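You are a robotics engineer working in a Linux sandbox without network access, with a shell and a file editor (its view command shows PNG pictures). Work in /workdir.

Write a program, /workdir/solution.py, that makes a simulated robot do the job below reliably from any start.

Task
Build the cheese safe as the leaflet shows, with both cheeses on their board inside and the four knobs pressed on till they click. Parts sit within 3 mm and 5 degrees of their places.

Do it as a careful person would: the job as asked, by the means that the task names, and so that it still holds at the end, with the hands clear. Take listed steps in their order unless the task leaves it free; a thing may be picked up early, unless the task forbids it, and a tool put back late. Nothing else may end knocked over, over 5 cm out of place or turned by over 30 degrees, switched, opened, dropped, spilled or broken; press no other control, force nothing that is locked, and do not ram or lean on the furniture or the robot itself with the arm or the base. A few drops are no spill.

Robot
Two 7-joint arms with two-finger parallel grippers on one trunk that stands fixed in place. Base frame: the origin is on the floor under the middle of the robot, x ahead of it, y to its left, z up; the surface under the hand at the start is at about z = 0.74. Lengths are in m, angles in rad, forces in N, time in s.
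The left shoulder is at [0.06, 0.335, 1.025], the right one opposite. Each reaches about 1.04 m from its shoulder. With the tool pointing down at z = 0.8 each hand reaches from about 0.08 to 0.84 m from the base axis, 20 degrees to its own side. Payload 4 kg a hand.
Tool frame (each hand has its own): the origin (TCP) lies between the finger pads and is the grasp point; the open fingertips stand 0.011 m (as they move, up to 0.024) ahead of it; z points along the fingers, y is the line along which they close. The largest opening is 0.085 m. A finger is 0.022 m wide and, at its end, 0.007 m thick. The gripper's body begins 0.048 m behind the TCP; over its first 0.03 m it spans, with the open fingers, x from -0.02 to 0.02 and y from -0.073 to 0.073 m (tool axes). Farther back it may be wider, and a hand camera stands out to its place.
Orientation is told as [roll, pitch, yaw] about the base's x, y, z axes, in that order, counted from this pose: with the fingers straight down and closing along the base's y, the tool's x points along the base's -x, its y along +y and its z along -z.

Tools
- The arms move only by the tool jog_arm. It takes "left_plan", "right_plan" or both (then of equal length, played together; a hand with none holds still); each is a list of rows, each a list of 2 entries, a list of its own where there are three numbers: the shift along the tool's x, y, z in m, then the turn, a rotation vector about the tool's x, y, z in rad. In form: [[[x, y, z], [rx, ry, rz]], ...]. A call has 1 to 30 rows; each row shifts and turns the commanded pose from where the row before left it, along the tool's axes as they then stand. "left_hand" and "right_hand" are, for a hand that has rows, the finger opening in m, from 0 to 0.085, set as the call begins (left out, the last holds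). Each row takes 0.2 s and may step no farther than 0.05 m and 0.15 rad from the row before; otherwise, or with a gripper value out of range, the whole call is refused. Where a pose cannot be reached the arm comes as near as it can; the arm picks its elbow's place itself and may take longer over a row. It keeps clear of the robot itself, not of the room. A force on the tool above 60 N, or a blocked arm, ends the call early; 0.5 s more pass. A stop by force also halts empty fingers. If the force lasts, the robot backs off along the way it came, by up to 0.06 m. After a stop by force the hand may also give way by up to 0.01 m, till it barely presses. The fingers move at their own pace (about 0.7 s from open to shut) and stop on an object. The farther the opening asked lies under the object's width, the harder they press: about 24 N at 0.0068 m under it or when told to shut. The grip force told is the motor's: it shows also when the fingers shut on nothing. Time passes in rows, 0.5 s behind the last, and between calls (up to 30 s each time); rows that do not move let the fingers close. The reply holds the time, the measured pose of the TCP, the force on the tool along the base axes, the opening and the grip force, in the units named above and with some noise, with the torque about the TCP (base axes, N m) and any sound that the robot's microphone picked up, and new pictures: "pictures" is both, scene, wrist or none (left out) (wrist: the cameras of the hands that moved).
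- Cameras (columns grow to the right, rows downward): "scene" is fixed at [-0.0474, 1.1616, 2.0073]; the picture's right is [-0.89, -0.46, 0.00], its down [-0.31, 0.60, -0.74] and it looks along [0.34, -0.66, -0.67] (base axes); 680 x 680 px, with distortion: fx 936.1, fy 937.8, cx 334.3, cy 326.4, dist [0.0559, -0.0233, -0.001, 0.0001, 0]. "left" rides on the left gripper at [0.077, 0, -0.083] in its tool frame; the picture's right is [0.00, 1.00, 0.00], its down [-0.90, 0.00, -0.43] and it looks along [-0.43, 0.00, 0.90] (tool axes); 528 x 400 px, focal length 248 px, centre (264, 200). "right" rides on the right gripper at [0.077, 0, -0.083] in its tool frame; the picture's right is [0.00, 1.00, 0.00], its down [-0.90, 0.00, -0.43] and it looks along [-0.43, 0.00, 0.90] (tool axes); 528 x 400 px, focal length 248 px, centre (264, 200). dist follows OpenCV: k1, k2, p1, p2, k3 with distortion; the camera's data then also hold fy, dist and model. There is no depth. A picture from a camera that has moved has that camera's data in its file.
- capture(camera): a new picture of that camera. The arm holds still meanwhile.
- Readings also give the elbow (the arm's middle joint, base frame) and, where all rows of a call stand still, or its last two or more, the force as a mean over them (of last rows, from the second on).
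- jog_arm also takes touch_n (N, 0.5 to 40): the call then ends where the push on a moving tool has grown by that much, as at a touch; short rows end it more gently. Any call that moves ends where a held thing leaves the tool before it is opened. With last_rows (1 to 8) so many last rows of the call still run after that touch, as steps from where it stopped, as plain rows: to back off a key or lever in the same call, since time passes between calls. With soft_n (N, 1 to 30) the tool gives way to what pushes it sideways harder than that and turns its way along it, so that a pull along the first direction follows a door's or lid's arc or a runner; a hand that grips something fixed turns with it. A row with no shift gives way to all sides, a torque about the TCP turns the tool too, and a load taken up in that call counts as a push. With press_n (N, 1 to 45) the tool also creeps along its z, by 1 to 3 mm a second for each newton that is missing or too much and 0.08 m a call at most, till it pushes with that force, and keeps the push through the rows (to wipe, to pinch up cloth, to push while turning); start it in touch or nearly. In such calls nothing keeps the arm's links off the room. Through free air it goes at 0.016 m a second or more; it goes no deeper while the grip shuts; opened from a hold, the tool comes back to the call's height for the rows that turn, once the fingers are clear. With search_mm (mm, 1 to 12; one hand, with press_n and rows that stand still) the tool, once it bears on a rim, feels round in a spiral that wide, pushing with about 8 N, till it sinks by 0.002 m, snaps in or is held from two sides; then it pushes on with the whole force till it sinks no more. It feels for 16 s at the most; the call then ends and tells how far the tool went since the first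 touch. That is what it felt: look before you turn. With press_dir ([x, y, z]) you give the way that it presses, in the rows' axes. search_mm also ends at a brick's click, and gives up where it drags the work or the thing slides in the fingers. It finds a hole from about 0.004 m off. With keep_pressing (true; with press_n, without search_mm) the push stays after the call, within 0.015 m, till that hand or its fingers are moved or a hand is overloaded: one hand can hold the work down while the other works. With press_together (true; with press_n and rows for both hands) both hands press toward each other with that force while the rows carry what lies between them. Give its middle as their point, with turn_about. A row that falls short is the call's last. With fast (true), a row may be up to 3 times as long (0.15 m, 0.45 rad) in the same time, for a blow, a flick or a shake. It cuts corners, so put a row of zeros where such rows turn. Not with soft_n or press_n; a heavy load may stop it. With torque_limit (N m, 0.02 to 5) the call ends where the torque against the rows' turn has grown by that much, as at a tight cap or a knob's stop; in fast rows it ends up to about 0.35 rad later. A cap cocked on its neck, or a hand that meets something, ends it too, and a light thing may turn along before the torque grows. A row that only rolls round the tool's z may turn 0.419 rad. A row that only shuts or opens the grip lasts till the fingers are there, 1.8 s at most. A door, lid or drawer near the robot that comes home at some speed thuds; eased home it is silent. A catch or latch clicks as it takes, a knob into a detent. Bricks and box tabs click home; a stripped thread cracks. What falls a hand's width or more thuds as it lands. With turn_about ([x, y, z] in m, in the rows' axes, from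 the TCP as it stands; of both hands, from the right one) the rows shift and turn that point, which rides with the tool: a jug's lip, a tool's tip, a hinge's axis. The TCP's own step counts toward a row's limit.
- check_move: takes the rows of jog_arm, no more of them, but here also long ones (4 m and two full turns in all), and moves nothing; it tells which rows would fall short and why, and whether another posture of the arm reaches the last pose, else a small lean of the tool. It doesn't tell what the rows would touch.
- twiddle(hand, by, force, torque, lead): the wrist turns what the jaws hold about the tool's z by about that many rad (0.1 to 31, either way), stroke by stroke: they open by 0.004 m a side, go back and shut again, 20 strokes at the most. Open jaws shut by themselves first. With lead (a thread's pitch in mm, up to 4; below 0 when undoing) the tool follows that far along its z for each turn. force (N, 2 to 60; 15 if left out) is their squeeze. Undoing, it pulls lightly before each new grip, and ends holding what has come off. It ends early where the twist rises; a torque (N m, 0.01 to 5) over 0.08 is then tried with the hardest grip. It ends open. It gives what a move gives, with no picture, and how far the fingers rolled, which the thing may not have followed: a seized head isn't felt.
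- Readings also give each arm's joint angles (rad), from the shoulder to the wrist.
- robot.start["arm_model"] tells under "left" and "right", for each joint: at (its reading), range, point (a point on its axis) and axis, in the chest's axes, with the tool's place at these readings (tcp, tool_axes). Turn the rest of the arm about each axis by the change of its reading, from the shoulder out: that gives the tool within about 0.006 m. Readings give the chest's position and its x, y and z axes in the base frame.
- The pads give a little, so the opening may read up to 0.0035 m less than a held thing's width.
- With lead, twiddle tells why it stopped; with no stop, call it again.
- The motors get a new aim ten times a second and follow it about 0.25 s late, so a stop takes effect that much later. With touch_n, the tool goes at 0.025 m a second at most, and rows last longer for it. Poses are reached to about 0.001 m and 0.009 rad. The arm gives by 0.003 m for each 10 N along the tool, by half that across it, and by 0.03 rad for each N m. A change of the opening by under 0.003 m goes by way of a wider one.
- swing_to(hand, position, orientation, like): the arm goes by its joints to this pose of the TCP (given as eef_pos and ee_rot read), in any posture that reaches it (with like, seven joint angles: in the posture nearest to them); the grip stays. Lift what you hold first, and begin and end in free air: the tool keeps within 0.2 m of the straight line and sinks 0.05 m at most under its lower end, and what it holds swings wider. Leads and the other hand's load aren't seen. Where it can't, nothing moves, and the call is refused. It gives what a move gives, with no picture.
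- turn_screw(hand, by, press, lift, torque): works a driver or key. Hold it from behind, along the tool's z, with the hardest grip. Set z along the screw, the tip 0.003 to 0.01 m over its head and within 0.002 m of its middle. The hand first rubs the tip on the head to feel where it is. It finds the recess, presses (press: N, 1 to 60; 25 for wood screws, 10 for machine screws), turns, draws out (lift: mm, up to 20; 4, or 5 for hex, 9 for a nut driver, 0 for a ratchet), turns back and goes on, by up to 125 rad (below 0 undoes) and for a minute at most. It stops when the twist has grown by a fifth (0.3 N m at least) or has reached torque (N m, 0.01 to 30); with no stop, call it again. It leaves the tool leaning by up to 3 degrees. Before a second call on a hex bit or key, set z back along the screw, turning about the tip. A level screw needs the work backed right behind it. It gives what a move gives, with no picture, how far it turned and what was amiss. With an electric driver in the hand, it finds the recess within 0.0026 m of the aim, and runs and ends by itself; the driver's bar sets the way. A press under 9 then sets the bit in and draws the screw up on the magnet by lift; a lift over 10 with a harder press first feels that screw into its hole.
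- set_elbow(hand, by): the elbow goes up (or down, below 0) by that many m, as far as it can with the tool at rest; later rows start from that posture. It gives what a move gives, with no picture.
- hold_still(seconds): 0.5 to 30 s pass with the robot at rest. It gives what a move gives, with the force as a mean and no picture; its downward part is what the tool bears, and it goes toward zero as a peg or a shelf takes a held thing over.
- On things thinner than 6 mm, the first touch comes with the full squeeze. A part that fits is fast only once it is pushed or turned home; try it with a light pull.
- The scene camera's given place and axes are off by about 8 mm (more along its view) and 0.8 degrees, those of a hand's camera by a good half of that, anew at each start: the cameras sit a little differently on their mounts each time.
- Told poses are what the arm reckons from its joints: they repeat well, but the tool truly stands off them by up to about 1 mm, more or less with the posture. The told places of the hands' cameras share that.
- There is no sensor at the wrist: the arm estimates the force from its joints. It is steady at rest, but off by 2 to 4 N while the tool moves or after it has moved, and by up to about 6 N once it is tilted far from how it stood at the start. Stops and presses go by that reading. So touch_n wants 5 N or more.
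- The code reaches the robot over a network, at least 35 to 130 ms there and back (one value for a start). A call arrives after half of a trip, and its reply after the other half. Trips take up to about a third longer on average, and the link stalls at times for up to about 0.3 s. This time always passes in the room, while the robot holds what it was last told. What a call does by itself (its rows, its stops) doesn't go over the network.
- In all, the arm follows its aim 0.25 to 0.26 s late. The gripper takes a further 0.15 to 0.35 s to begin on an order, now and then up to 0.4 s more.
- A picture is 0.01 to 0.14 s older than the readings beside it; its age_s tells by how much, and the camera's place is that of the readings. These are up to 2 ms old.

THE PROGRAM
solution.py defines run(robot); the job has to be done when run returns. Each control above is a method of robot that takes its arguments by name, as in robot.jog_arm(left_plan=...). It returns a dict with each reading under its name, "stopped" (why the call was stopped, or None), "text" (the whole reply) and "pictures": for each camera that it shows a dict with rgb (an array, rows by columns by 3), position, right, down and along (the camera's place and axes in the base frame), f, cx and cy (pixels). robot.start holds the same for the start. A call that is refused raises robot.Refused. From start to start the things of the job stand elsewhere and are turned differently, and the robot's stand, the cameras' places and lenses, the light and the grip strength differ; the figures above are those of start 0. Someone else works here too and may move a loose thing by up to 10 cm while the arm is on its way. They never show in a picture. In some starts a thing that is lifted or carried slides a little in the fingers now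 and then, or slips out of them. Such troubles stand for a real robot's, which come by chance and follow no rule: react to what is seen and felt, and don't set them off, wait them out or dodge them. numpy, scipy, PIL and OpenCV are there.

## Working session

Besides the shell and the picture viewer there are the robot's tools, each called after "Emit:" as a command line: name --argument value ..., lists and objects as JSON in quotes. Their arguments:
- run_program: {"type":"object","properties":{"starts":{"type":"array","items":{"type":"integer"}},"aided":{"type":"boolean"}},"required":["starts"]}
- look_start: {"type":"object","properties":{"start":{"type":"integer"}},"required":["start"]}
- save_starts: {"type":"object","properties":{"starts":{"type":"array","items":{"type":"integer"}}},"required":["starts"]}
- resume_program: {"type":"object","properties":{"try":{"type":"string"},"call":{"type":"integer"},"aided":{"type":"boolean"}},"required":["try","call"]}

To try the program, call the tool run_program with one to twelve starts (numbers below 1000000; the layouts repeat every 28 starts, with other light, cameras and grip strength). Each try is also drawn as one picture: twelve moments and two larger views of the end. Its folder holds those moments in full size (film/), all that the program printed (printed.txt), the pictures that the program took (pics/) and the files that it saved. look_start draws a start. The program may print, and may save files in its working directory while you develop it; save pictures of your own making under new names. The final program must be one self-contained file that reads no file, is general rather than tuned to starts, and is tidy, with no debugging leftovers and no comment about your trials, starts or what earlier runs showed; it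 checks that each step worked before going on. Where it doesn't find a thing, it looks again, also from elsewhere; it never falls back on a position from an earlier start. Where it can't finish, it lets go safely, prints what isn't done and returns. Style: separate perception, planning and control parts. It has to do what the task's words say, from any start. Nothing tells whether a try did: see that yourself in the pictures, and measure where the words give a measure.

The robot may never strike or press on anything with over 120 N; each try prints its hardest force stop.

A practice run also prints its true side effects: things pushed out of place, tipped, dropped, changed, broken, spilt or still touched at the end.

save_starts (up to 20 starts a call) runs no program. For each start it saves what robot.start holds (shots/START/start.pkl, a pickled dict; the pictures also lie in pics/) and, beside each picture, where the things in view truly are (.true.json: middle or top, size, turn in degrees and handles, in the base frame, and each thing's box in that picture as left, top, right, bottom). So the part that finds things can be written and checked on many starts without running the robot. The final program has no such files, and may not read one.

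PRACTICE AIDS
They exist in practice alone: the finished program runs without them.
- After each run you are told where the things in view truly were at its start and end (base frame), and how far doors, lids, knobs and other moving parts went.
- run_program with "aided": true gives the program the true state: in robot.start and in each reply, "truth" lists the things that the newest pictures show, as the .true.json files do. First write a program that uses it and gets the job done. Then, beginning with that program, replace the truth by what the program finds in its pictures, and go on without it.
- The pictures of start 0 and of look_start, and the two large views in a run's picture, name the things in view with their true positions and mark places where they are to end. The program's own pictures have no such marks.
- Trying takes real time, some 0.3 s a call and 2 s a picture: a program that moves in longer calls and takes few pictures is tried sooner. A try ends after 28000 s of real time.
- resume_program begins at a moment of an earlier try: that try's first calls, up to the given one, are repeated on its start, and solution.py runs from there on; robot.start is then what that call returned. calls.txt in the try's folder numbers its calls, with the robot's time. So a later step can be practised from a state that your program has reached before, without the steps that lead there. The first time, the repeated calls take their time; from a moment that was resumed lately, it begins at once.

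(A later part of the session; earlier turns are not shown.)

```bash
cd /workdir/dev/src; cat 00_head* 10_geometry* 20_shapes*
```

```text
"""Builds the cheese safe in the leaflet's order: board, cheeses, posts, short and long panels, roof, knobs.

The file has five parts: the geometry of the things, perception (hand cameras only), planning
(grasps and paths), control (arm motions) and the job itself. Lengths are in m, angles in rad,
and a pose is a 4 x 4 matrix. A thing's frame has its origin under its middle and z pointing up.
"""
import itertools
from dataclasses import dataclass
from functools import cached_property, lru_cache

import cv2
import numpy as np
from scipy import ndimage
from scipy.optimize import least_squares
from scipy.spatial.transform import Rotation

MM = 1e-3
DEG = np.pi / 180
X, Y, Z = np.eye(3)



class Mishap(Exception):
    """A step didn't go as planned."""


# ======================================================================================
# Geometry
# ======================================================================================

def turn(vector):
    """The rotation matrix of a rotation vector."""
    return cv2.Rodrigues(np.asarray(vector, float))[0]


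def turn_vector(matrix):
    return Rotation.from_matrix(matrix).as_rotvec()


def pose(position=(0, 0, 0), rotation=np.eye(3)):
    result = np.eye(4)
    result[:3, :3], result[:3, 3] = rotation, position
    return result


def upright(x=0.0, y=0.0, z=0.0, yaw=0.0):
    return pose((x, y, z), turn(yaw * Z))


def hand_pose(position, heading, pitch=0.0):
    """The tool pointing down, its camera on the side of the heading and its fingers leaning that way by pitch."""
    return pose(position, turn(heading * Z) @ turn(-pitch * Y) @ np.diag([1.0, -1, -1]))


def twist(six):
    """The pose given by a shift and a rotation vector."""
    return pose(six[:3], turn(six[3:]))


def inverse(frame):
    return np.linalg.inv(frame)


def apply(frame, points):
    return np.asarray(points) @ frame[:3, :3].T + frame[:3, 3]


def shifted(frame, shift):
    return pose(frame[:3, 3] + shift, frame[:3, :3])


def turned(frame, vector, pivot):
    """The frame turned by a rotation vector about a point, both given in the outer frame."""
    rotation = turn(vector)
    return pose(pivot + rotation @ (frame[:3, 3] - pivot), rotation @ frame[:3, :3])


def between(a, b, share):
    """The pose that share of the way from a to b."""
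    rotation = a[:3, :3] @ turn(share * turn_vector(a[:3, :3].T @ b[:3, :3]))
    return pose(a[:3, 3] + share * (b[:3, 3] - a[:3, 3]), rotation)


def gap(a, b):
    """Distance and angle between two poses."""
    return np.linalg.norm(a[:3, 3] - b[:3, 3]), np.linalg.norm(turn_vector(a[:3, :3].T @ b[:3, :3]))


def stepped(path, length, angle):
    """The poses along a path after its first, no farther apart than that length and angle."""
    steps = []
    for a, b in zip(path, path[1:]):
        count = int(np.ceil(max(np.divide(gap(a, b), (length, angle))) + 1e-9))
        steps += [between(a, b, (index + 1) / count) for index in range(count)]
    return steps


def yaw_of(frame):
    return np.arctan2(frame[1, 0] - frame[0, 1], frame[0, 0] + frame[1, 1])


def tilt_of(frame):
    return np.arccos(np.clip(frame[2, 2], -1, 1))


def wrapped(angle):
    return (angle + np.pi) % (2 * np.pi) - np.pi


def unit(vectors):
    return vectors / np.maximum(np.linalg.norm(vectors, axis=-1, keepdims=True), 1e-12)


def box_corners(box):
    return np.array(list(itertools.product(*box.T)))


def box_points(boxes, step):
    """Points spread over the faces of the boxes, which are rows of their lowest and highest corner."""
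    clouds = [np.empty((0, 3))]
    for low, high in boxes:
        ticks = [np.linspace(a, b, int(np.ceil((b - a) / step)) + 1) for a, b in zip(low, high)]
        grid = np.stack(np.meshgrid(*ticks), -1).reshape(-1, 3)
        clouds.append(grid[(np.isclose(grid, low) | np.isclose(grid, high)).any(axis=1)])
    return np.vstack(clouds)


def box_distance(boxes, points, most=0.05):
    """Distance of the nearest point to the nearest box, up to that much; below zero when it is inside."""
    near = (points > boxes[:, 0].min(axis=0) - most) & (points < boxes[:, 1].max(axis=0) + most)
    points = points[near.all(axis=1), None]
    outside = np.maximum(boxes[:, 0] - points, points - boxes[:, 1])
    return (np.linalg.norm(np.maximum(outside, 0), axis=2) + np.minimum(outside.max(axis=2), 0)).min(initial=most)


def blocked(boxes, points, eye, grow):
    """Which points are hidden from the eye by the boxes, grown by a margin."""
    rays = (eye - points)[:, None]
    rays = np.where(np.abs(rays) < 1e-9, 1e-9, rays)
    low, high = (boxes[:, 0] - grow - points[:, None]) / rays, (boxes[:, 1] + grow - points[:, None]) / rays
    enter, leave = np.minimum(low, high).max(axis=2), np.maximum(low, high).min(axis=2)
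    return ((enter < leave) & (leave > 0) & (enter < 0.9)).any(axis=1)


# ======================================================================================
# The things (their measures are in mm)
# ======================================================================================

def span(x, y, z):
    """A box as rows of its lowest and highest corner; a single number stands for a centred width."""
    return np.array([(-side / 2, side / 2) if np.isscalar(side) else sorted(side) for side in (x, y, z)]).T


def rectangle(length, width, x=0.0, y=0.0):
    return np.array([(-1, -1), (1, -1), (1, 1), (-1, 1)]) * (length / 2, width / 2) + (x, y)


def line(start, end):
    """Samples along an edge, as rows of point and direction."""
    start, end = np.asarray(start, float), np.asarray(end, float)
    length = np.linalg.norm(end - start)
    count = int(np.clip(round(length / 5), 3, 20))
    inset = min(1.5 / length, 0.25)
    share = inset + (1 - 2 * inset) * (np.arange(count) + 0.5) / count
    return np.c_[start + share[:, None] * (end - start), np.tile((end - start) / length, (count, 1))]


def loop(corners):
    return np.vstack([line(a, b) for a, b in zip(corners, np.roll(corners, -1, axis=0))])


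def level(polygon, z):
    return loop(np.c_[polygon, np.full(len(polygon), z)])


def prism(polygon, bottom, top):
    uprights = [line((*corner, bottom), (*corner, top)) for corner in polygon]
    return np.vstack([level(polygon, bottom), level(polygon, top), *uprights])


def ring(x, y, z, radius, count=16):
    angle = np.arange(count) * 2 * np.pi / count
    cos, sin = np.cos(angle), np.sin(angle)
    return np.c_[x + radius * cos, y + radius * sin, np.full(count, z), -sin, cos, np.zeros(count)]


def arc(r, z, width, height, start, end):
    """Profile rows (r, z, outward normal) along an ellipse; the angles are those of the normal, in degrees."""
    angle = np.arange(start, end + 0.1, 1.5) * DEG
    cos, sin = np.cos(angle), np.sin(angle)
    scale = np.maximum(np.hypot(width * cos, height * sin), 1e-9)
    return np.c_[r + width ** 2 * cos / scale, z + height ** 2 * sin / scale, cos, sin]


def wall(r, bottom, top):
    return np.array([(r, z, 1, 0) for z in np.arange(bottom + 1, top - 0.5, 1.0)])


class Shape:
    """How a thing is built: boxes of a material each, sharp edges, and a turned part with its profile."""

    def __init__(self, solids=(), edges=(), lathe=None, symmetry=2, skin=None):
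        self.squares, self.symmetry = len(solids), symmetry
        self.profile, self.hoops = np.empty((0, 4)), np.empty((0, 3))
        if lathe:
            r, z = np.vstack(lathe[1:]).T[:2]
            solids = [*solids, (lathe[0], span(2 * r.max(), 2 * r.max(), (z.min(), z.max())))]
            self.profile = np.vstack(lathe[1:]) * (MM, MM, 1, 1)
            self.hoops = np.vstack([ring(0, 0, *at, 12)[:, :3] for at in zip(z[::15], r[::15])]) * MM
        self.materials = [material for material, _ in solids]
        self.boxes = np.array([box for _, box in solids]) * MM
        self.edges = np.vstack([np.empty((0, 6)), *edges]) * (MM, MM, MM, 1, 1, 1)
        self.skin = np.vstack([box_points(self.boxes[:self.squares], 11 * MM), self.hoops]) if skin is None else skin * MM
        self.centre = (self.boxes[:, 0].min(axis=0) + self.boxes[:, 1].max(axis=0)) / 2
        self.size = self.boxes[:, 1].max(axis=0) - self.boxes[:, 0].min(axis=0)

    def outline(self, eye):
        """The edge samples that the thing itself doesn't hide from the point eye."""
        edges, rim = self.edges, self.rim(eye)
        return np.vstack([edges[~blocked(self.boxes, edges[:, :3], eye, -0.2 * MM)],
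                          rim[~blocked(self.boxes[:self.squares], rim[:, :3], eye, -0.2 * MM)]])

    def rim(self, eye):
        """Samples along the line where the turned part meets its background, about 2 mm apart."""
        r, z, out, up = self.profile.T
        cosine = (r * out + up * (z - eye[2])) / (out * max(np.hypot(*eye[:2]), 0.1 * np.abs(eye[2])) + 1e-12)
        grazed = np.abs(cosine) < 1
        spread = np.arccos(cosine[grazed])
        angle = np.arctan2(eye[1], eye[0]) + np.r_[spread, -spread]
        r, z, out, up = np.tile(self.profile[grazed], (2, 1)).T
        points = np.c_[r * np.cos(angle), r * np.sin(angle), z]
        rays = eye - points
        directions = unit(np.cross(np.c_[out * np.cos(angle), out * np.sin(angle), up], rays))
        share = (self.profile[:, 1] - z[:, None]) / (rays[:, 2:] + 1e-9)
        passing = np.linalg.norm(points[:, None, :2] + share[..., None] * rays[:, None, :2], axis=2)
        samples = np.c_[points, directions][~(passing < self.profile[:, 0] - 0.3 * MM).any(axis=1)]
        return samples[np.unique(np.round(samples[:, :3] / (2 * MM)), axis=0, return_index=True)[1]]


def post_shape():
    """A square post with a tenon below, a dowel on top and grooves in its +x and +y faces."""
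    half, slot, floor = 10.9, 3.7, 5.0
    section = [(-half, -half), (half, -half), (half, -slot), (floor, -slot), (floor, slot), (half, slot),
               (half, half), (slot, half), (slot, floor), (-slot, floor), (-slot, half), (-half, half)]
    uprights = [line((*corner, 16), (*corner, 106)) for corner in section if half in np.abs(corner)]
    shoulders = [line((*corner, 16), (*corner * inward, 16))
                 for corner in rectangle(2 * half, 2 * half) for inward in ((0.6, 1), (1, 0.6))]
    return Shape([("green", span(2 * half, 2 * half, (16, 106))), (None, span(13, 13, (0, 16)))],
                 [level(section, 106), prism(rectangle(13, 13), 0, 16), *uprights, *shoulders],
                 (None, wall(4.4, 106, 124), arc(2.4, 124, 2, 3, 0, 90)), symmetry=1)


def panel_shape(length):
    """A wooden frame round a gauze."""
    window = rectangle(length - 24, 64, 0, 44)
    return Shape([("light", span(length, 6, (76, 88))), (None, span(length, 6, (0, 76)))],
                 [prism(rectangle(length, 6), 0, 88), *[loop(np.insert(window, 1, y, axis=1)) for y in (-3, 3)]])


def leaflet_shape():
    """A sheet that leans back along x; it is found by where its white foot meets the table."""
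    slope = np.array([np.cos(60 * DEG), 0, np.sin(60 * DEG)])
    sheet = [up * slope + side * Y for up, side in rectangle(297, 420, 148.5)]
    skin = [up * slope + side * Y for up in np.linspace(0, 297, 21) for side in np.linspace(-210, 210, 29)]
    return Shape([("white", span((0, 12), 420, (-1, 0))), ("table", span((-12, 0), 420, (-1, 0)))], [loop(sheet)],
                 symmetry=1, skin=np.array(skin))


CORNERS = rectangle(160, 112)
POST_HOLES = (-75, -25, 25, 75)
PANEL_SLOTS = {-60: 100, -20: 100, 20: 148, 60: 148}
BASE_TOP, RACK_FLOOR, TENON, POST_TOP, PLATE = 29, 8, 16, 106, 9

BASE = Shape([("dark", span(206, 158, (0, BASE_TOP)))],
             [prism(rectangle(206, 158), 0, BASE_TOP), *[level(rectangle(15, 15, *at), BASE_TOP) for at in CORNERS]])
BOARD = Shape([("light", span(124, 72, (0, 8))), (None, span(14, 44, (8, 36)))], [prism(rectangle(124, 72), 0, 8)])
CHEESE = Shape(lathe=("white", arc(18.4, 14.8, 3.9, 14.8, -90, 90)), symmetry=0)
POST = post_shape()
PANELS = {length: panel_shape(length) for length in (100, 148)}
ROOF = Shape([("green", span(200, 150, (0, PLATE)))],
             [prism(rectangle(200, 150), 0, PLATE), *[ring(*at, PLATE, 5.25) for at in CORNERS]],
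             ("dark", arc(13.4, PLATE, 0.01, 0.01, -90, 0), arc(8, 34.5, 7.9, 7, -45, 0), arc(8, 34.5, 7.9, 7.5, 0, 90)))
KNOB = Shape(lathe=("dark", arc(9.3, 0, 0.01, 0.01, -90, 0), wall(9.3, 0, 12),
                    arc(0, 18.7, 11.4, 8, -45, 0), arc(0, 18.7, 11.4, 7.3, 0, 90)), symmetry=0)
POST_RACK = Shape([("grey", span(200, 48, (0, 24)))],
                  [prism(rectangle(200, 48), 0, 24), *[level(rectangle(15, 15, x), 24) for x in POST_HOLES]])
PANEL_RACK = Shape([("grey", span(174, 150, (0, 24)))], [prism(rectangle(174, 150), 0, 24)], symmetry=1)
LEAFLET = leaflet_shape()

FINGERTIP, FINGER_LINK = 24 * MM, 57 * MM


def fingertip(opening):
    """How far the fingertips stand ahead of the TCP."""
    return FINGERTIP - FINGER_LINK + np.sqrt(FINGER_LINK ** 2 - (opening / 2 - 6.4 * MM) ** 2)


def finger_boxes(opening):
    """The fingers, their links and the palm, in the tool frame."""
    half, tip = opening / 2 / MM, fingertip(opening) / MM
    finger = [(22, (half, half + 8), (tip - 38, tip)), (15, (half, half + 12), (tip - 38, tip - 8)),
              (16, (half, half + 17), (tip - 46, tip - 36))]
    for share in (0, 0.2, 0.4):
        y, z = half + 8 - share * (half - 5), tip - 46 - share * (tip + 30)
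        finger += [(36, (y - 5, y + 6), (z - 7, z + 5)), (18, (y, y + 22 + 55 * share), (z - 7, z + 3))]
    fingers = [span(x, np.multiply(y, side), z) for x, y, z in finger for side in (-1, 1)]
    return np.array([*fingers, span(44, 80, (-78, -55))]) * MM


@lru_cache(maxsize=64)
def hand_boxes(opening):
    """All the room that a hand takes up, with its camera and wrist."""
    body = [span(40, 146, (-78, -48)), span((-56, 45), 146, (-140, -78)), span((40, 100), 44, (-125, -66)),
            span(110, 110, (-370, -140))]
    return np.vstack([finger_boxes(opening), np.array(body) * MM])


@dataclass(eq=False)
class Thing:
    name: str
    shape: Shape
    pose: np.ndarray
    holder: "Thing" = None

    @property
    def centre(self):
        return apply(self.pose, self.shape.centre)

    @property
    def skin(self):
        return apply(self.pose, self.shape.skin)

    def moved(self, change):
        return Thing(self.name, self.shape, change @ self.pose)


def kit(height):
    """The things of the job as they rest at first, in groups that stand together, each round the z axis."""
    def single(name, shape):
        return [Thing(name, shape, upright(z=height))]

    posts, panels = single("post rack", POST_RACK), single("panel rack", PANEL_RACK)
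    foot = height + RACK_FLOOR * MM
    posts += [Thing("post", POST, upright(x * MM, 0, foot), posts[0]) for x in POST_HOLES]
    panels += [Thing("short panel" if length == 100 else "long panel", PANELS[length], upright(0, y * MM, foot), panels[0])
               for y, length in PANEL_SLOTS.items()]
    return [single("base", BASE), single("roof", ROOF), panels, single("board", BOARD), posts, single("leaflet", LEAFLET),
            *[single("cheese", CHEESE) for _ in range(2)], *[single("knob", KNOB) for _ in range(4)]]
```

```bash
cd /workdir/dev/src; cat 30_perception*
```

```text
# ======================================================================================
# Perception
# ======================================================================================

# Each material as soft ranges of hue (degrees), saturation and value, with the table's colour as the standard.
TABLE_COLOUR = np.array([1.0, 0.85, 0.42])
MATERIALS = {
    "table": ((37, 40, 55, 60), (0.2, 0.3, 1, 2), (0.2, 0.35, 9, 10)),
    "dark": ((-60, -40, 26, 34), (0.03, 0.1, 1, 2), (0.03, 0.08, 0.65, 0.95)),
    "light": ((18, 24, 38, 41), (0.15, 0.25, 1, 2), (0.45, 0.7, 9, 10)),
    "grey": ((15, 22, 38, 41), (0.1, 0.2, 1, 2), (0.1, 0.25, 0.85, 1.1)),
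    "green": ((50, 60, 180, 200), (0.05, 0.12, 1, 2), (0.03, 0.1, 9, 10)),
    "white": ((-99, -98, 70, 110), (-2, -1, 0.18, 0.3), (0.45, 0.7, 9, 10)),
}

# How far a thing may be from where it is thought to be: shifts, then turns, along a frame's axes.
ON_TABLE = np.array([6 * MM, 6 * MM, 1 * MM, 4e-3, 4e-3, 5 * DEG])
SEATED = np.array([1 * MM, 1 * MM, 0.7 * MM, 8e-3, 8e-3, 3 * DEG])
ROUGHLY = np.array([9 * MM, 9 * MM, 7 * MM, 4e-3, 4e-3, 3 * DEG])
MOUNT = np.array([5 * MM, 5 * MM, 9 * MM, 9e-3, 9e-3, 9e-3])
FOUND = 0.4


def sample(image, pixels):
    """The image at a two-dimensional array of pixel places."""
    return cv2.remap(image, pixels.astype(np.float32), None, cv2.INTER_LINEAR, borderMode=cv2.BORDER_REPLICATE)


class Camera:
    """What is learnt of a hand camera: how it sits off its told place, and its colour cast."""

    def __init__(self):
        self.mount = np.eye(4)
        self.balance = None

    def balance_on(self, rgb):
        red, green, blue = colours = rgb[::4, ::4].reshape(-1, 3).T
        yellow = (blue < 0.62 * green) & (red < 1.32 * green) & (red > 0.95 * green) & (green > 50)
        if not yellow.any():
            raise Mishap("the table isn't in sight")
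        self.balance = (TABLE_COLOUR / np.median(colours[:, yellow], axis=1)).astype(np.float32)


class View:
    """A picture of a hand camera, with the place it was taken from and the fingers that stand in it."""

    def __init__(self, picture, camera, tool, opening):
        self.rgb = picture["rgb"].astype(np.float32)
        self.camera, self.tool, self.hand = camera, tool, finger_boxes(opening)
        axes = np.array([picture["right"], picture["down"], picture["along"]]).T
        self.told = pose(picture["position"], turn(turn_vector(axes)))
        self.focal, self.middle = picture["f"], np.array([picture["cx"], picture["cy"]]) - 0.5
        self.size = np.array(self.rgb.shape[1::-1])
        if camera.balance is None:
            camera.balance_on(self.rgb)

    @property
    def pose(self):
        return self.told @ self.camera.mount

    @property
    def eye(self):
        return self.pose[:3, 3]

    def project(self, points):
        local = apply(inverse(self.pose), points)
        return local[..., :2] / np.maximum(local[..., 2:], MM) * self.focal + self.middle

    def rays(self, pixels):
        return np.insert((pixels - self.middle) / self.focal, 2, 1, axis=-1) @ self.pose[:3, :3].T

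    def framed(self, pixels):
        return ((pixels > 2) & (pixels < self.size - 3)).all(axis=-1)

    def shows(self, points, things=()):
        """Which points lie in the picture with neither the hand nor one of the things before them."""
        seen = self.framed(self.project(points))
        for frame, boxes, grow in [(self.tool, self.hand, MM)] + [(t.pose, t.shape.boxes, -0.2 * MM) for t in things]:
            into = inverse(frame)
            seen[seen] = ~blocked(boxes, apply(into, points[seen]), apply(into, self.eye), grow)
        return seen

    def open_pixels(self, things):
        """1 where the picture is taken up neither by the hand nor by one of the things."""
        pixels = np.stack(np.meshgrid(*[np.arange(3, side - 3, 6) for side in self.size]), -1)
        seen = self.shows(self.eye + self.rays(pixels).reshape(-1, 3) * 0.2).reshape(pixels.shape[:2])
        mask = cv2.resize(seen.astype(np.float32), tuple(self.size))
        for thing in things:
            ahead = thing.skin[(thing.skin - self.eye) @ self.pose[:3, 2] > 0.02]
            if len(ahead):
                cv2.fillConvexPoly(mask, cv2.convexHull(self.project(ahead).round().astype(np.int32)), 0)
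        return cv2.erode(mask, np.ones((5, 5)))

    @cached_property
    def materials(self):
        """For each material, how much each pixel looks like it."""
        balanced = cv2.GaussianBlur(self.rgb, (0, 0), 0.7) * self.camera.balance
        hue, saturation, value = cv2.split(cv2.cvtColor(balanced, cv2.COLOR_RGB2HSV))
        channels = (np.where(hue > 280, hue - 360, hue), saturation, value)
        return {name: np.prod([np.interp(channel, limits, (0, 1, 1, 0)) for channel, limits in zip(channels, ranges)],
                              axis=0).astype(np.float32) for name, ranges in MATERIALS.items()}


class Chart:
    """The materials that some views show in level planes over a rectangle, leaving out the known things."""

    CELL = 3 * MM

    def __init__(self, views, low, high, known=()):
        self.views = [(view, view.open_pixels(known)) for view in views]
        self.grid = np.stack(np.meshgrid(*[np.arange(a, b, self.CELL) for a, b in zip(low, high)]), -1)

    def layer(self, material, z):
        total, weight = 0, 0.3
        for view, open_pixels in self.views:
            pixels = view.project(np.insert(self.grid, 2, z, axis=-1))
            seen = view.framed(pixels) * sample(open_pixels, pixels)
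            total, weight = total + seen * sample(view.materials[material], pixels), weight + seen
        return (total / weight).astype(np.float32)

    def table(self, z):
        """The outline of the table top, as a rectangle."""
        yellow = cv2.morphologyEx((self.layer("table", z) > 0.5).astype(np.uint8), cv2.MORPH_OPEN, np.ones((3, 3)))
        labels = ndimage.label(yellow)[0]
        sizes = np.bincount(labels.ravel(), yellow.ravel())
        return cv2.boxPoints(cv2.minAreaRect(self.grid[sizes[labels] > 0.25 * sizes.max()].astype(np.float32)))

    def stencils(self, things):
        """For each material and height: plus on the top faces of the things, minus on a band round them."""
        half = int(max(np.abs(thing.skin[:, :2]).max() for thing in things) / self.CELL) + 6
        faces = []
        for thing in things:
            for index, (material, box) in enumerate(zip(thing.shape.materials, thing.shape.boxes)):
                square = index < thing.shape.squares
                points = apply(thing.pose, box_corners(box) if square else thing.shape.hoops)
                hull = cv2.convexHull(np.round((points[:, :2] / self.CELL + half) * 16).astype(np.int32))
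                mask = cv2.fillConvexPoly(np.zeros((2 * half + 1, 2 * half + 1), np.uint8), hull, 1, shift=4)
                height = points[:, 2].max() - (0 if square else np.ptp(points[:, 2]) / 3)
                faces.append((material, round(height, 3), mask))
        stencils = {}
        for key in {face[:2] for face in faces if face[0]}:
            own = np.max([mask for *face, mask in faces if tuple(face) == key], axis=0)
            above = np.max([mask * (z > key[1]) for _, z, mask in faces], axis=0)
            inside, band = own > above, cv2.dilate(own, np.ones((9, 9))) > own
            if inside.any():
                stencils[key] = (inside / inside.sum() - band / band.sum()).astype(np.float32)
        return stencils

    def search(self, things, yaws):
        """The places that suit a group of things which stands round the z axis: (score, move), the best first."""
        layers, scores = {}, []
        for yaw in yaws:
            stencils = self.stencils([thing.moved(upright(yaw=yaw)) for thing in things])
            layers.update({key: self.layer(*key) for key in stencils if key not in layers})
            scores.append(np.mean([cv2.filter2D(layers[key], -1, stencil, borderType=cv2.BORDER_CONSTANT)
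                                   for key, stencil in stencils.items()], axis=0))
        best, which = np.max(scores, axis=0), np.argmax(scores, axis=0)
        peaks = map(tuple, np.argwhere((best == ndimage.maximum_filter(best, 9)) & (best > 0.15)))
        places = [(best[at], upright(*self.grid[at], 0, yaws[which[at]])) for at in peaks]
        return sorted(places, key=lambda place: -place[0])


class Edges:
    """The edges that a view should show of some things, and the picture's contrast across each sample of them."""

    STEP = 0.5

    def __init__(self, view, things, others, reach):
        self.view = view
        rows = [np.empty((0, 6))]
        for thing in things:
            local = thing.shape.outline(apply(inverse(thing.pose), view.eye))
            points = apply(thing.pose, local[:, :3])
            seen = view.shows(points, [other for other in (*things, *others) if other is not thing])
            rows.append(np.c_[points, local[:, 3:] @ thing.pose[:3, :3].T][seen])
        self.points, directions = np.hsplit(np.vstack(rows), 2)
        pixels = view.project(self.points)
        along = unit(view.project(self.points + 1e-4 * directions) - pixels)
        across = along[:, ::-1] * (-1, 1)
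        self.slopes = np.stack([np.sum((view.project(self.points + 1e-5 * axis) - pixels) * across, axis=1) / 1e-5
                                for axis in (X, Y, Z)], axis=1)
        self.offsets = np.arange(-np.ceil(reach) - 1, np.ceil(reach) + 1.1, self.STEP)
        self.contrast = np.zeros((len(pixels), len(self.offsets)))
        if len(pixels):
            lines = pixels[:, None] + self.offsets[:, None] * across[:, None]
            colours = sum(sample(view.rgb, lines + shift * along[:, None]) for shift in (-1.5, -0.5, 0.5, 1.5)) / 4
            change = ndimage.gaussian_filter1d(colours, 1.2, axis=1, order=1) / self.STEP
            self.contrast = np.linalg.norm(change, axis=2) * view.framed(lines)
        self.crests = np.zeros_like(self.contrast)
        left, middle, right = self.contrast[:, :-2], self.contrast[:, 1:-1], self.contrast[:, 2:]
        self.crests[:, 1:-1] = ((middle >= left) & (middle > right)) * middle ** 2 / (middle ** 2 + 8 ** 2)

    def jacobian(self, frame):
        """How the samples move across their edges, in pixels, as the things shift and turn along a frame's axes."""
        return np.c_[self.slopes @ frame[:3, :3], np.cross(self.points - frame[:3, 3], self.slopes) @ frame[:3, :3]]

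    def nearest(self, expected, width):
        """For each sample the offset of the best edge near the expected offset, and how far it is trusted."""
        trust = self.crests * np.exp(-0.5 * ((self.offsets - expected[:, None]) / width) ** 2)
        rows, index = np.arange(len(trust)), np.clip(trust.argmax(axis=1), 1, len(self.offsets) - 2)
        left, middle, right = (self.contrast[rows, index + step] for step in (-1, 0, 1))
        fine = np.clip(0.5 * (left - right) / np.minimum(left - 2 * middle + right, -1e-9), -1, 1)
        return self.offsets[index] + self.STEP * fine, trust[rows, index]


def best_step(edges, jacobians, slack):
    """The step on a grid over the loosest directions that lays the most samples on edges."""
    pixels = 2 * slack * np.sqrt(np.mean(np.vstack(jacobians) ** 2, axis=0))
    counts = np.clip(np.round(pixels / 1.5), 0, 8).astype(int)
    counts[np.argsort(pixels)[:2]] = 0
    while np.prod(2 * counts + 1) > 6000:
        counts[np.argmin(np.where(counts > 0, pixels / np.maximum(counts, 1), np.inf))] -= 1
    grid = np.array(list(itertools.product(*[np.arange(-n, n + 1) / max(n, 1) for n in counts])))
    blur = max(np.max(pixels / np.maximum(counts, 1) * (counts > 0)) / 2, 0.75)
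    score = 0
    for edge, jacobian in zip(edges, jacobians):
        near = np.exp(-0.5 * ((edge.offsets[:, None] - edge.offsets) / blur) ** 2)
        chance = np.minimum(edge.crests @ near, 1)
        chance[:, [0, -1]] = 0
        index = np.round((jacobian @ (2 * slack * grid).T - edge.offsets[0]) / edge.STEP).astype(int)
        score = score + np.take_along_axis(chance, np.clip(index, 0, len(edge.offsets) - 1), axis=1).sum(axis=0)
    return 2 * slack * grid[np.argmax(score * (1 - 0.03 * np.sum(grid ** 2, axis=1)))]


def settle_on_edges(edges, jacobians, slack, drift, widths):
    """The step that lays the samples on their edges, by least squares; drift is how far things have come already."""
    step = np.zeros(len(slack))
    for width in widths:
        normal, pull = np.diag(slack ** -2.0), -drift / slack ** 2
        for edge, jacobian in zip(edges, jacobians):
            offsets, trust = edge.nearest(jacobian @ step, width)
            normal, pull = normal + jacobian.T @ (trust[:, None] * jacobian), pull + jacobian.T @ (trust * offsets)
        step = np.linalg.solve(normal, pull)
    return step


@dataclass
class Fit:
    """How things have to move to lie on their edges, the share of samples that then do, and their number."""
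    change: np.ndarray
    support: float
    samples: int


def fit(things, views, others, frame, slack):
    """Fits things, as one rigid group, to the edges in some views."""
    drift, change = np.zeros(6), np.eye(4)
    size = max(np.linalg.norm(thing.skin - frame[:3, 3], axis=1).max() for thing in things)
    for widths in (None, (2, 1.5, 1, 1), (1, 0.7, 0.7, 0.7)):
        moved, edges = [thing.moved(change) for thing in things], []
        for view in views:
            scale = view.focal / np.linalg.norm(things[0].centre - view.eye)
            reach = 4 if widths else min(2.5 * scale * (slack[:3].max() + size * slack[3:].max()) + 3, 60)
            edges.append(Edges(view, moved, others, reach))
        samples = sum(len(edge.points) for edge in edges)
        if samples < 8:
            return Fit(np.eye(4), 0, samples)
        jacobians = [edge.jacobian(change @ frame) for edge in edges]
        step = settle_on_edges(edges, jacobians, slack, drift, widths) if widths else best_step(edges, jacobians, slack)
        drift, change = drift + step, change @ frame @ twist(step) @ inverse(frame)
    support = sum(edge.nearest(jacobian @ step, 0.8)[1].sum() for edge, jacobian in zip(edges, jacobians)) / samples
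    return Fit(change, support, samples)


def calibrate(camera, views, groups):
    """Finds how a camera sits on its hand from groups of things seen from several sides; gives the groups' heights."""
    slack = np.r_[MOUNT, np.tile(ROUGHLY * (1, 1, 0.5, 1, 1, 1), len(groups))]
    frames = [group[0].pose for group in groups]
    camera.mount, sightings = np.eye(4), []
    for view, (index, group) in itertools.product(views, enumerate(groups)):
        found = fit(group, [view], sum(groups[:index] + groups[index + 1:], []), frames[index], ROUGHLY)
        if found.samples >= 60 and found.support > FOUND:
            sightings.append((view, index, inverse(view.told) @ found.change @ frames[index]))

    def placed(drift):
        return twist(drift[:6]), [frame @ twist(step) for frame, step in zip(frames, drift[6:].reshape(-1, 6))]

    def misfit(drift):
        mount, poses = placed(drift)
        errors = [(view.told @ mount @ seen - poses[index])[:3] * (0.06, 0.06, 0, 1) for view, index, seen in sightings]
        return np.r_[np.ravel(errors) / MM, drift / slack]

    drift = least_squares(misfit, np.zeros(len(slack)), loss="soft_l1", x_scale=slack).x
    for widths in ((2, 2, 1.5, 1), (1, 0.7, 0.7)):
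        camera.mount, poses = placed(drift)
        moved = [[thing.moved(now @ inverse(was)) for thing in group] for group, now, was in zip(groups, poses, frames)]
        edges, jacobians = [], []
        for view, index, _ in sightings:
            edges.append(Edges(view, moved[index], sum(moved[:index] + moved[index + 1:], []), 5))
            jacobian = np.zeros((len(edges[-1].points), len(groups) + 1, 6))
            jacobian[:, 0], jacobian[:, index + 1] = -edges[-1].jacobian(view.pose), edges[-1].jacobian(poses[index])
            jacobians.append(jacobian.reshape(-1, len(slack)))
        drift = drift + settle_on_edges(edges, jacobians, slack, drift, widths)
    camera.mount, poses = placed(drift)
    return [poses[index][2, 3] for _, index, _ in sightings]


class Bench:
    """What is known of the table and of the things on it."""

    AREA = (0.25, -0.9), (1.15, 0.7)

    def __init__(self):
        self.height = 0.74
        self.outline = None
        self.things = []

    def named(self, *names):
        return [thing for thing in self.things if thing.name in names]

    def family(self, thing):
        """A thing and all that it carries."""
        return [thing] + [member for other in self.things if other.holder is thing for member in self.family(other)]

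    def besides(self, *things):
        return [other for other in self.things if other not in things]

    def move(self, thing, change):
        for member in self.family(thing):
            member.pose = change @ member.pose

    def margin(self, point):
        """How far a point lies inside the table's outline."""
        return cv2.pointPolygonTest(self.outline, (float(point[0]), float(point[1])), True)

    def places(self, group, views, known, area=AREA):
        """Where the colours suggest that a group of things stands, as it now rests: (score, move), the best first."""
        leader = group[0]
        home = upright(*-leader.centre[:2])
        turns = leader.shape.symmetry if len(group) == 1 and tilt_of(leader.pose) < 0.1 else 1
        yaws = np.arange(0, 360 / turns, 6) * DEG if turns else [0]
        places = Chart(views, *area, known).search([thing.moved(home) for thing in group], yaws)
        return [(score, move @ home) for score, move in places if self.margin(move[:2, 3]) > 0]

    def find(self, group, views, known, area=AREA):
        """The best fit of a group of things among the places that suit its colours."""
        places = self.places(group, views, known, area)[:5]
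        best, merit = Fit(np.eye(4), 0, 0), 0
        for score, move in places:
            if score > max(merit, 0.6 * places[0][0]):
                moved = [thing.moved(move) for thing in group]
                slack = np.maximum(ON_TABLE, np.r_[moved[0].shape.size[:2] / 20, np.zeros(4)])
                found = fit(moved, views, known, upright(*moved[0].centre, yaw_of(moved[0].pose)), slack)
                if score * found.support > merit:
                    best, merit = Fit(found.change @ move, found.support, found.samples), score * found.support
        return best

    def face_grooves(self, post, views):
        """Turns a post's model by quarter turns till its grooves lie where the views show dark strips."""
        strip = np.array([(11, 0, z) for z in range(30, 101, 10)] + [(8, 0, POST_TOP + 0.1)] * 3) * MM
        darkness = np.zeros(4)
        for quarter, view in itertools.product(range(4), views):
            frame = post.pose @ upright(yaw=quarter * np.pi / 2)
            points = apply(frame, strip[:, None] + np.outer((-7.2, 0, 7.2), Y) * MM)
            seen = view.shows(points.reshape(-1, 3), self.things).reshape(-1, 3).all(axis=1)
            pixels = view.project(points)
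            left, middle, right = np.log(sample(view.rgb, pixels).sum(axis=2) + 20).T
            width = np.linalg.norm(pixels[:, 0] - pixels[:, 2], axis=1)
            darkness[quarter] += np.sum(seen * width * (np.clip(np.minimum(left, right) - middle, 0, 0.5) - 0.15))
        post.pose = post.pose @ upright(yaw=np.argmax(darkness + np.roll(darkness, -1)) * np.pi / 2)

    def discover(self, views):
        """Calibrates the cameras and finds all things in the views; tells which it can't find."""
        self.things, self.outline = [], Chart(views, *self.AREA).table(self.height)
        landmarks = []
        for group in kit(self.height)[:5]:
            for _, move in self.places(group, views, sum(landmarks, []))[:1]:
                landmarks.append([thing.moved(move) for thing in group])
        own_views = {view.camera: [other for other in views if other.camera is view.camera] for view in views}
        self.height = np.median(sum([calibrate(camera, own, landmarks) for camera, own in own_views.items()], []))
        missing = []
        for group in kit(self.height):
            found = self.find(group, views, self.things)
            if found.support < FOUND:
                missing.append(group[0].name)
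                continue
            self.things += group
            self.move(group[0], found.change)
        for post in self.named("post"):
            self.face_grooves(post, views)
        return missing

    def track(self, thing, views, slack=ON_TABLE):
        """Refits a thing, with all that it carries, near where it is thought to be; tells whether it is there."""
        if thing.holder is None and tilt_of(thing.pose) < 0.1:
            self.move(thing, upright(*thing.pose[:2, 3], self.height, yaw_of(thing.pose)) @ inverse(thing.pose))
        group = self.family(thing)
        found = fit(group, views, self.besides(*group), thing.pose, slack)
        if found.support > FOUND:
            self.move(thing, found.change)
        return found.support > FOUND

    def track_held(self, thing, view, pads, slack):
        """Refits a thing that may have slid or turned between the pads; tells whether it is there."""
        found = fit([thing], [view], [], pads, slack)
        if found.support > FOUND:
            self.move(thing, found.change)
        return found.support > FOUND

    def relocate(self, thing, views, distance):
        """Searches the views for a thing that has been moved by up to that distance; tells whether it is found."""
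        group = self.family(thing)
        reach = distance + np.linalg.norm(thing.shape.size[:2]) / 2
        found = self.find(group, views, self.besides(*group), (thing.centre[:2] - reach, thing.centre[:2] + reach))
        if found.support > FOUND:
            self.move(thing, found.change)
        return found.support > FOUND
```

```bash
cd /workdir/dev/src; cat 40_linkage* 45_planner*
```

```text
# ======================================================================================
# Planning
# ======================================================================================

class Linkage:
    """The joints of one arm: where they put the tool, and which angles reach a pose."""

    REACH = 0.726
    WRIST = 0.31
    BENT = np.array([0, 0.6, 0, 1.3, 0, 1.2, 0])
    ELBOW_UP = np.array([1, 1, 0, 1, 1, 1, 1])

    def __init__(self, model, chest):
        self.rest = np.array(model["at"])
        self.low, self.high = np.array(model["range"]).T
        self.points = apply(chest, model["point"])
        self.axes = unit(np.array(model["axis"]) @ chest[:3, :3].T)
        self.tool = chest @ pose(model["tcp"], turn(turn_vector(np.array(model["tool_axes"]).T)))
        self.shoulder = self.points[1]

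    def forward(self, angles):
        """The tool's pose and its Jacobian."""
        rotation, shift, axes, points = np.eye(3), np.zeros(3), [], []
        for axis, point, change in zip(self.axes, self.points, angles - self.rest):
            axes.append(rotation @ axis)
            points.append(rotation @ point + shift)
            rotation = rotation @ turn(axis * change)
            shift = points[-1] - rotation @ point
        tool = pose(shift, rotation) @ self.tool
        return tool, np.vstack([np.cross(axes, tool[:3, 3] - points).T, np.transpose(axes)])

    def solve(self, target, angles, joints=np.ones(7)):
        """The angles nearest to the given ones that reach the target, or None."""
        for _ in range(40):
            tool, jacobian = self.forward(angles)
            error = np.r_[target[:3, 3] - tool[:3, 3], turn_vector(target[:3, :3] @ tool[:3, :3].T)]
            if np.abs(error).max() < 1e-3:
                return angles
            jacobian = jacobian * joints
            step = jacobian.T @ np.linalg.solve(jacobian @ jacobian.T + 1e-5 * np.eye(6), error)
            angles = angles + step * min(1, 0.5 / np.abs(step).max())
        return None

    def allows(self, angles):
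        margin = np.array([0.1, 0.1, 0.1, 0.02, 0.1, 0.08, 0.15])
        return angles is not None and np.all((angles > self.low + margin) & (angles < self.high - margin))

    def follows(self, path, angles):
        """Whether the joints stay in their ranges along a path."""
        for target in path:
            angles = self.solve(target, angles)
            if angles is None or np.any((angles < self.low + 0.015) | (angles > self.high - 0.015)):
                return False
        return True

    def posture(self, target):
        """The elbow-up angles that reach the target, or None."""
        angles = self.BENT.copy()
        angles[0] = (self.bearing(target) - self.bearing(self.forward(angles)[0])) * self.axes[0, 2]
        tool, jacobian = self.forward(angles)
        angles[6] = wrapped(yaw_of(target @ inverse(tool))) * np.sign(jacobian[5, 6])
        angles = self.solve(target, angles, self.ELBOW_UP)
        return wrapped(angles) if angles is not None and self.allows(wrapped(angles)) else None

    def stretch(self, tool):
        """From the shoulder to the wrist."""
        return tool[..., :3, 3] - self.WRIST * tool[..., :3, 2] - self.shoulder

    def bearing(self, tool):
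        stretch = self.stretch(tool)
        return np.arctan2(stretch[..., 1], stretch[..., 0])

    def eased(self, tool):
        """The pose, leaned about its TCP as little as it takes to come within reach."""
        for _ in range(60):
            stretch = self.stretch(tool)
            if np.linalg.norm(stretch) <= self.REACH:
                break
            tool = turned(tool, unit(np.cross(tool[:3, 2], stretch)) * DEG, tool[:3, 3])
        return tool


@dataclass(eq=False)
class Grip:
    """Where the point between the pads sits in a thing's frame, and how wide the thing is there."""
    pads: np.ndarray
    width: float
    opening: float
    cost: float

    @cached_property
    def tool(self):
        return self.pads @ pose((10 * MM - fingertip(self.width)) * Z)


@dataclass(eq=False)
class Handling:
    """How a kind of thing is gripped and how it goes into its seat; the measures are in mm."""
    height: float
    widths: tuple
    spare: float
    depth: float
    forward: float = 0
    steepest: float = 60
    lean: float = 0

    @cached_property
    def grips(self):
        """All grips, at headings spread evenly round the thing; those that hide its foot from the camera cost more."""
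        grips = []
        for (index, width), pitch in itertools.product(enumerate(self.widths), range(-40, 61, 5)):
            heading = 2 * np.pi * index / len(self.widths)
            pads = hand_pose(turn(heading * Z) @ (self.forward * MM, 0, self.height * MM), heading, pitch * DEG)
            grips.append(Grip(pads, width * MM, (width + self.spare) * MM, max(pitch - self.steepest, 0) / 20))
        return grips


HANDLING = {
    "board": Handling(height=26, widths=(44, 14) * 2, spare=24, depth=5),
    "cheese": Handling(height=17, widths=(44.5,) * 24, spare=22, depth=0),
    "post": Handling(height=86, widths=(22,) * 4, spare=14, depth=TENON, steepest=15),
    "short panel": Handling(height=80, widths=(6, 6), spare=16, depth=90, steepest=5, lean=13 * DEG),
    "long panel": Handling(height=80, widths=(6, 6), spare=16, depth=90, forward=24, steepest=5, lean=13 * DEG),
    "roof": Handling(height=32, widths=(32,) * 24, spare=24, depth=21),
    "knob": Handling(height=18, widths=(23,) * 24, spare=22, depth=12),
}


@dataclass(eq=False)
class Seat:
    """A place in the safe: what belongs there, its pose on the base, and the seats whose parts guide it."""
    name: str
    offset: np.ndarray
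    guides: tuple = ()
    part: Thing = None

    def goal(self, base):
        """The pose for the part, after where its guides really stand."""
        goal = base.pose @ self.offset
        if not self.guides:
            return goal
        tops = [guide.part.shape.size[2] * Z for guide in self.guides]
        meant = np.array([apply(base.pose @ guide.offset, top) @ (1, 1j, 0) for guide, top in zip(self.guides, tops)])
        found = np.array([apply(guide.part.pose, top) @ (1, 1j, 0) for guide, top in zip(self.guides, tops)])
        yaw = np.angle(np.vdot(meant - meant.mean(), found - found.mean()))
        shift = found.mean() - meant.mean()
        return shifted(turned(goal, yaw * Z, goal[:3, 3]), (shift.real, shift.imag, 0))

    def hover(self):
        """How far above its goal the part is clear of all that it has to pass."""
        return (HANDLING[self.name].depth + (29 if "panel" in self.name else 15)) * MM


def leaflet_steps():
    """The seats of each step on the leaflet."""
    def seat(name, x, y, z, yaw=0.0, guides=()):
        return Seat(name, upright(x * MM, y * MM, z * MM, yaw), tuple(guides))

    def panel(name, index):
        ends = posts[index - 1], posts[index]
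        return seat(name, *(CORNERS[index - 1] + CORNERS[index]) / 2, BASE_TOP, (index + 1) * np.pi / 2, ends)

    eaves = BASE_TOP - TENON + POST_TOP
    board = [seat("board", 0, 0, BASE_TOP)]
    cheeses = [seat("cheese", x, 0, BASE_TOP + 8, guides=board) for x in (-34, 34)]
    posts = [seat("post", *at, BASE_TOP - TENON, index * np.pi / 2) for index, at in enumerate(CORNERS)]
    knobs = [seat("knob", *at, eaves + PLATE, guides=[post]) for at, post in zip(CORNERS, posts)]
    return [board, cheeses, posts, [panel("short panel", 0), panel("short panel", 2)],
            [panel("long panel", 1), panel("long panel", 3)], [seat("roof", 0, 0, eaves, guides=posts)], knobs]


def likenesses(shape):
    """The turns about its axis that leave a thing as it was."""
    return [upright(yaw=yaw) for yaw in np.linspace(0, 2 * np.pi, shape.symmetry or 24, endpoint=False)]


@dataclass
class Transfer:
    """Which arm takes which thing by which grip, and how the thing is turned in its goal."""
    cost: float
    arm: "Arm"
    thing: Thing
    grip: Grip
    likeness: np.ndarray


class Planner:
    """Chooses grips and paths among the things on the bench."""

    DRAW = 25 * MM

    def __init__(self, bench):
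        self.bench = bench

    def room(self, tools, opening, points, load=None):
        """The least distance that the hand, and the load in it, keep from the points and from the table."""
        bodies = [(hand_boxes(opening), np.eye(4))] + ([(load[0].shape.boxes, load[1])] if load else [])
        room = 0.05
        for tool, (boxes, frame) in itertools.product(tools, bodies):
            room = box_distance(boxes, apply(inverse(tool @ frame), points), max(room, MM))
            if room < 0:
                break
        return room

    def strain(self, linkage, tools, rise, lean=0.0):
        """How awkward each of some poses is, coming straight down by rise; endless where it is out of reach."""
        tools = np.asarray(tools)
        stretch = linkage.stretch(tools)
        over = np.maximum(np.linalg.norm(stretch, axis=-1), np.linalg.norm(stretch + rise * Z, axis=-1)) - linkage.REACH
        wrist = wrapped(np.arctan2(tools[..., 1, 0], tools[..., 0, 0]) - linkage.bearing(tools))
        tilt = np.arccos(np.clip(-tools[..., 2, 2], -1, 1))
        cost = tilt ** 2 + 0.01 * wrist ** 2 + 3 * np.maximum(over + 0.015, 0) + 15 * np.maximum(over, 0)
        return np.where((over <= lean * linkage.WRIST) & (tilt < 65 * DEG), cost, np.inf)

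    def crowding(self, linkage, tool, opening, rise, close, others):
        """A cost for how near the hand comes to things on its way down to a pose; endless where it can't go."""
        if linkage.posture(linkage.eased(tool)) is None or linkage.posture(linkage.eased(shifted(tool, rise * Z))) is None:
            return np.inf
        tools = [linkage.eased(shifted(tool, height * Z)) for height in (0, 0.012, 0.025, 0.05, 0.08, 0.12, 0.17)]
        corners = np.vstack([box_corners(box) for box in hand_boxes(opening)])
        if apply(tools[0], corners)[:, 2].min() < self.bench.height + MM or self.room(tools[:3], opening, close) < MM:
            return np.inf
        room = self.room(tools, opening, others)
        return np.inf if room < 2 * MM else max(12 * MM - room, 0) ** 2 * 4e3

    def transfer(self, arms, things, goal, hover, support=None):
        """The easiest way to bring one of the things, which are alike, to the goal; None if there is none."""
        handling, turns = HANDLING[things[0].name], likenesses(things[0].shape)
        grips = np.array([grip.tool for grip in handling.grips])
        options = []
        for arm in arms:
            setting = self.strain(arm.linkage, (goal @ turns)[:, None] @ grips, hover)
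            for thing in things:
                taking = self.strain(arm.linkage, thing.pose @ grips, self.DRAW, handling.lean)
                costs = setting + taking + [grip.cost for grip in handling.grips]
                options += [Transfer(costs[row, column], arm, thing, handling.grips[column], turns[row])
                            for row, column in np.argwhere(np.isfinite(costs))]
        skins, known, best = {thing: thing.skin for thing in self.bench.things}, {}, None

        def crowding(option, place, rise, holder):
            tool = place @ option.grip.tool
            key = option.arm, option.thing, tuple(tool[:3].round(3).ravel() + 0)
            if key not in known:
                close = np.vstack([apply(place, option.thing.shape.skin), *([skins[holder]] if holder else [])])
                others = np.vstack([skin for thing, skin in skins.items() if thing not in (option.thing, holder)])
                known[key] = self.crowding(option.arm.linkage, tool, option.grip.opening, rise, close, others)
            return known[key]

        for option in sorted(options, key=lambda option: option.cost):
            if best and option.cost >= best.cost:
                break
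            option.cost += crowding(option, option.thing.pose, self.DRAW, option.thing.holder)
            if np.isfinite(option.cost):
                option.cost += crowding(option, goal @ option.likeness, hover, support)
            if option.cost < (best.cost if best else np.inf):
                best = option
        return best

    def route(self, linkage, angles, start, end, opening, load=None):
        """A path that rises, crosses over all things on the way and comes down to the end; None if there is none."""
        things = self.bench.besides(load[0] if load else None)
        points = np.vstack([thing.skin for thing in things])
        lowest = max(start[2, 3], end[2, 3])
        if not load and gap(start, end)[0] > 0.1:
            lowest = max(lowest, *[thing.skin[:, 2].max() + 0.05 for thing in things if thing.shape is not LEAFLET])
        least = yaw_of(end @ inverse(start))
        for spin, height in itertools.product((least, least - np.copysign(2 * np.pi, least)), lowest + np.arange(14) * 0.02):
            first, last = (shifted(tool, (height - tool[2, 3]) * Z) for tool in (start, end))
            unspun = turned(last, -spin * Z, last[:3, 3])
            count = int(max(gap(first, last)[0] / 0.03, (abs(spin) + gap(first, unspun)[1]) / 0.13)) + 1
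            across = [between(first, unspun, share) for share in np.linspace(0, 1, count + 1)]
            across = [linkage.eased(turned(tool, spin * Z * index / count, tool[:3, 3])) for index, tool in enumerate(across)]
            ends = self.room([start, end], opening, points, load)
            if self.room(across, opening, points, load) < min(0.02, ends - MM):
                continue
            up, down = ([linkage.eased(tool) for tool in stepped(leg, 0.04, 0.13)] for leg in ([start, first], [last, end]))
            path = up + across[1:] + down
            if linkage.follows(path, angles):
                return path
        return None

    def shifts(self, carrier, longest):
        """The shifts by which a thing can slide over the table without meeting another, the shortest first."""
        points = np.vstack([thing.skin for thing in self.bench.besides(*self.bench.family(carrier))])

        def leeway(shift):
            place = shifted(carrier.pose, shift)
            corners = apply(place, box_corners(carrier.shape.boxes[0]))
            return min(box_distance(carrier.shape.boxes, apply(inverse(place), points)), *map(self.bench.margin, corners))

        least = min(12 * MM, leeway(0 * X) - MM)
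        directions = [turn(angle * DEG * Z) @ X for angle in range(0, 360, 15)]
        for length in np.arange(0.01, longest + MM, 0.01):
            directions = [direction for direction in directions if leeway(length * direction) > least]
            yield from (length * direction for direction in directions)

    def base_shift(self, arms, base, seats):
        """How to slide the base so that the arms can fill all the seats; no shift where they can as it stands."""
        tools = [(seat.goal(base) @ likenesses(self.bench.named(seat.name)[0].shape))[:, None]
                 @ np.array([grip.tool for grip in HANDLING[seat.name].grips]) for seat in seats]

        def hardest(shift):
            return max(min(self.strain(arm.linkage, pose(shift) @ poses, seat.hover()).min() for arm in arms)
                       for seat, poses in zip(seats, tools))

        if hardest(0 * X) < 0.45:
            return 0 * X
        nearer = [shift for shift in self.shifts(base, 0.16) if shift[0] < 0]
        return min([0 * X, *nearer], key=lambda shift: min(hardest(shift), 9) + 2 * np.linalg.norm(shift))

    def way_clearing(self, arms, things, goal, hover, support, racks):
        """A rack and a small shift of it after which one of the things can be brought to the goal; or None."""
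        best, cost = None, np.inf
        for rack in racks:
            if min(np.linalg.norm(thing.centre - rack.centre) for thing in things) > 0.3:
                continue
            for shift in [shift for shift in self.shifts(rack, 0.04) if np.linalg.norm(shift) > 0.035]:
                self.bench.move(rack, pose(shift))
                transfer = self.transfer(arms, things, goal, hover, support)
                self.bench.move(rack, pose(-shift))
                if transfer and transfer.cost < cost:
                    best, cost = (rack, shift), transfer.cost
        return best
```

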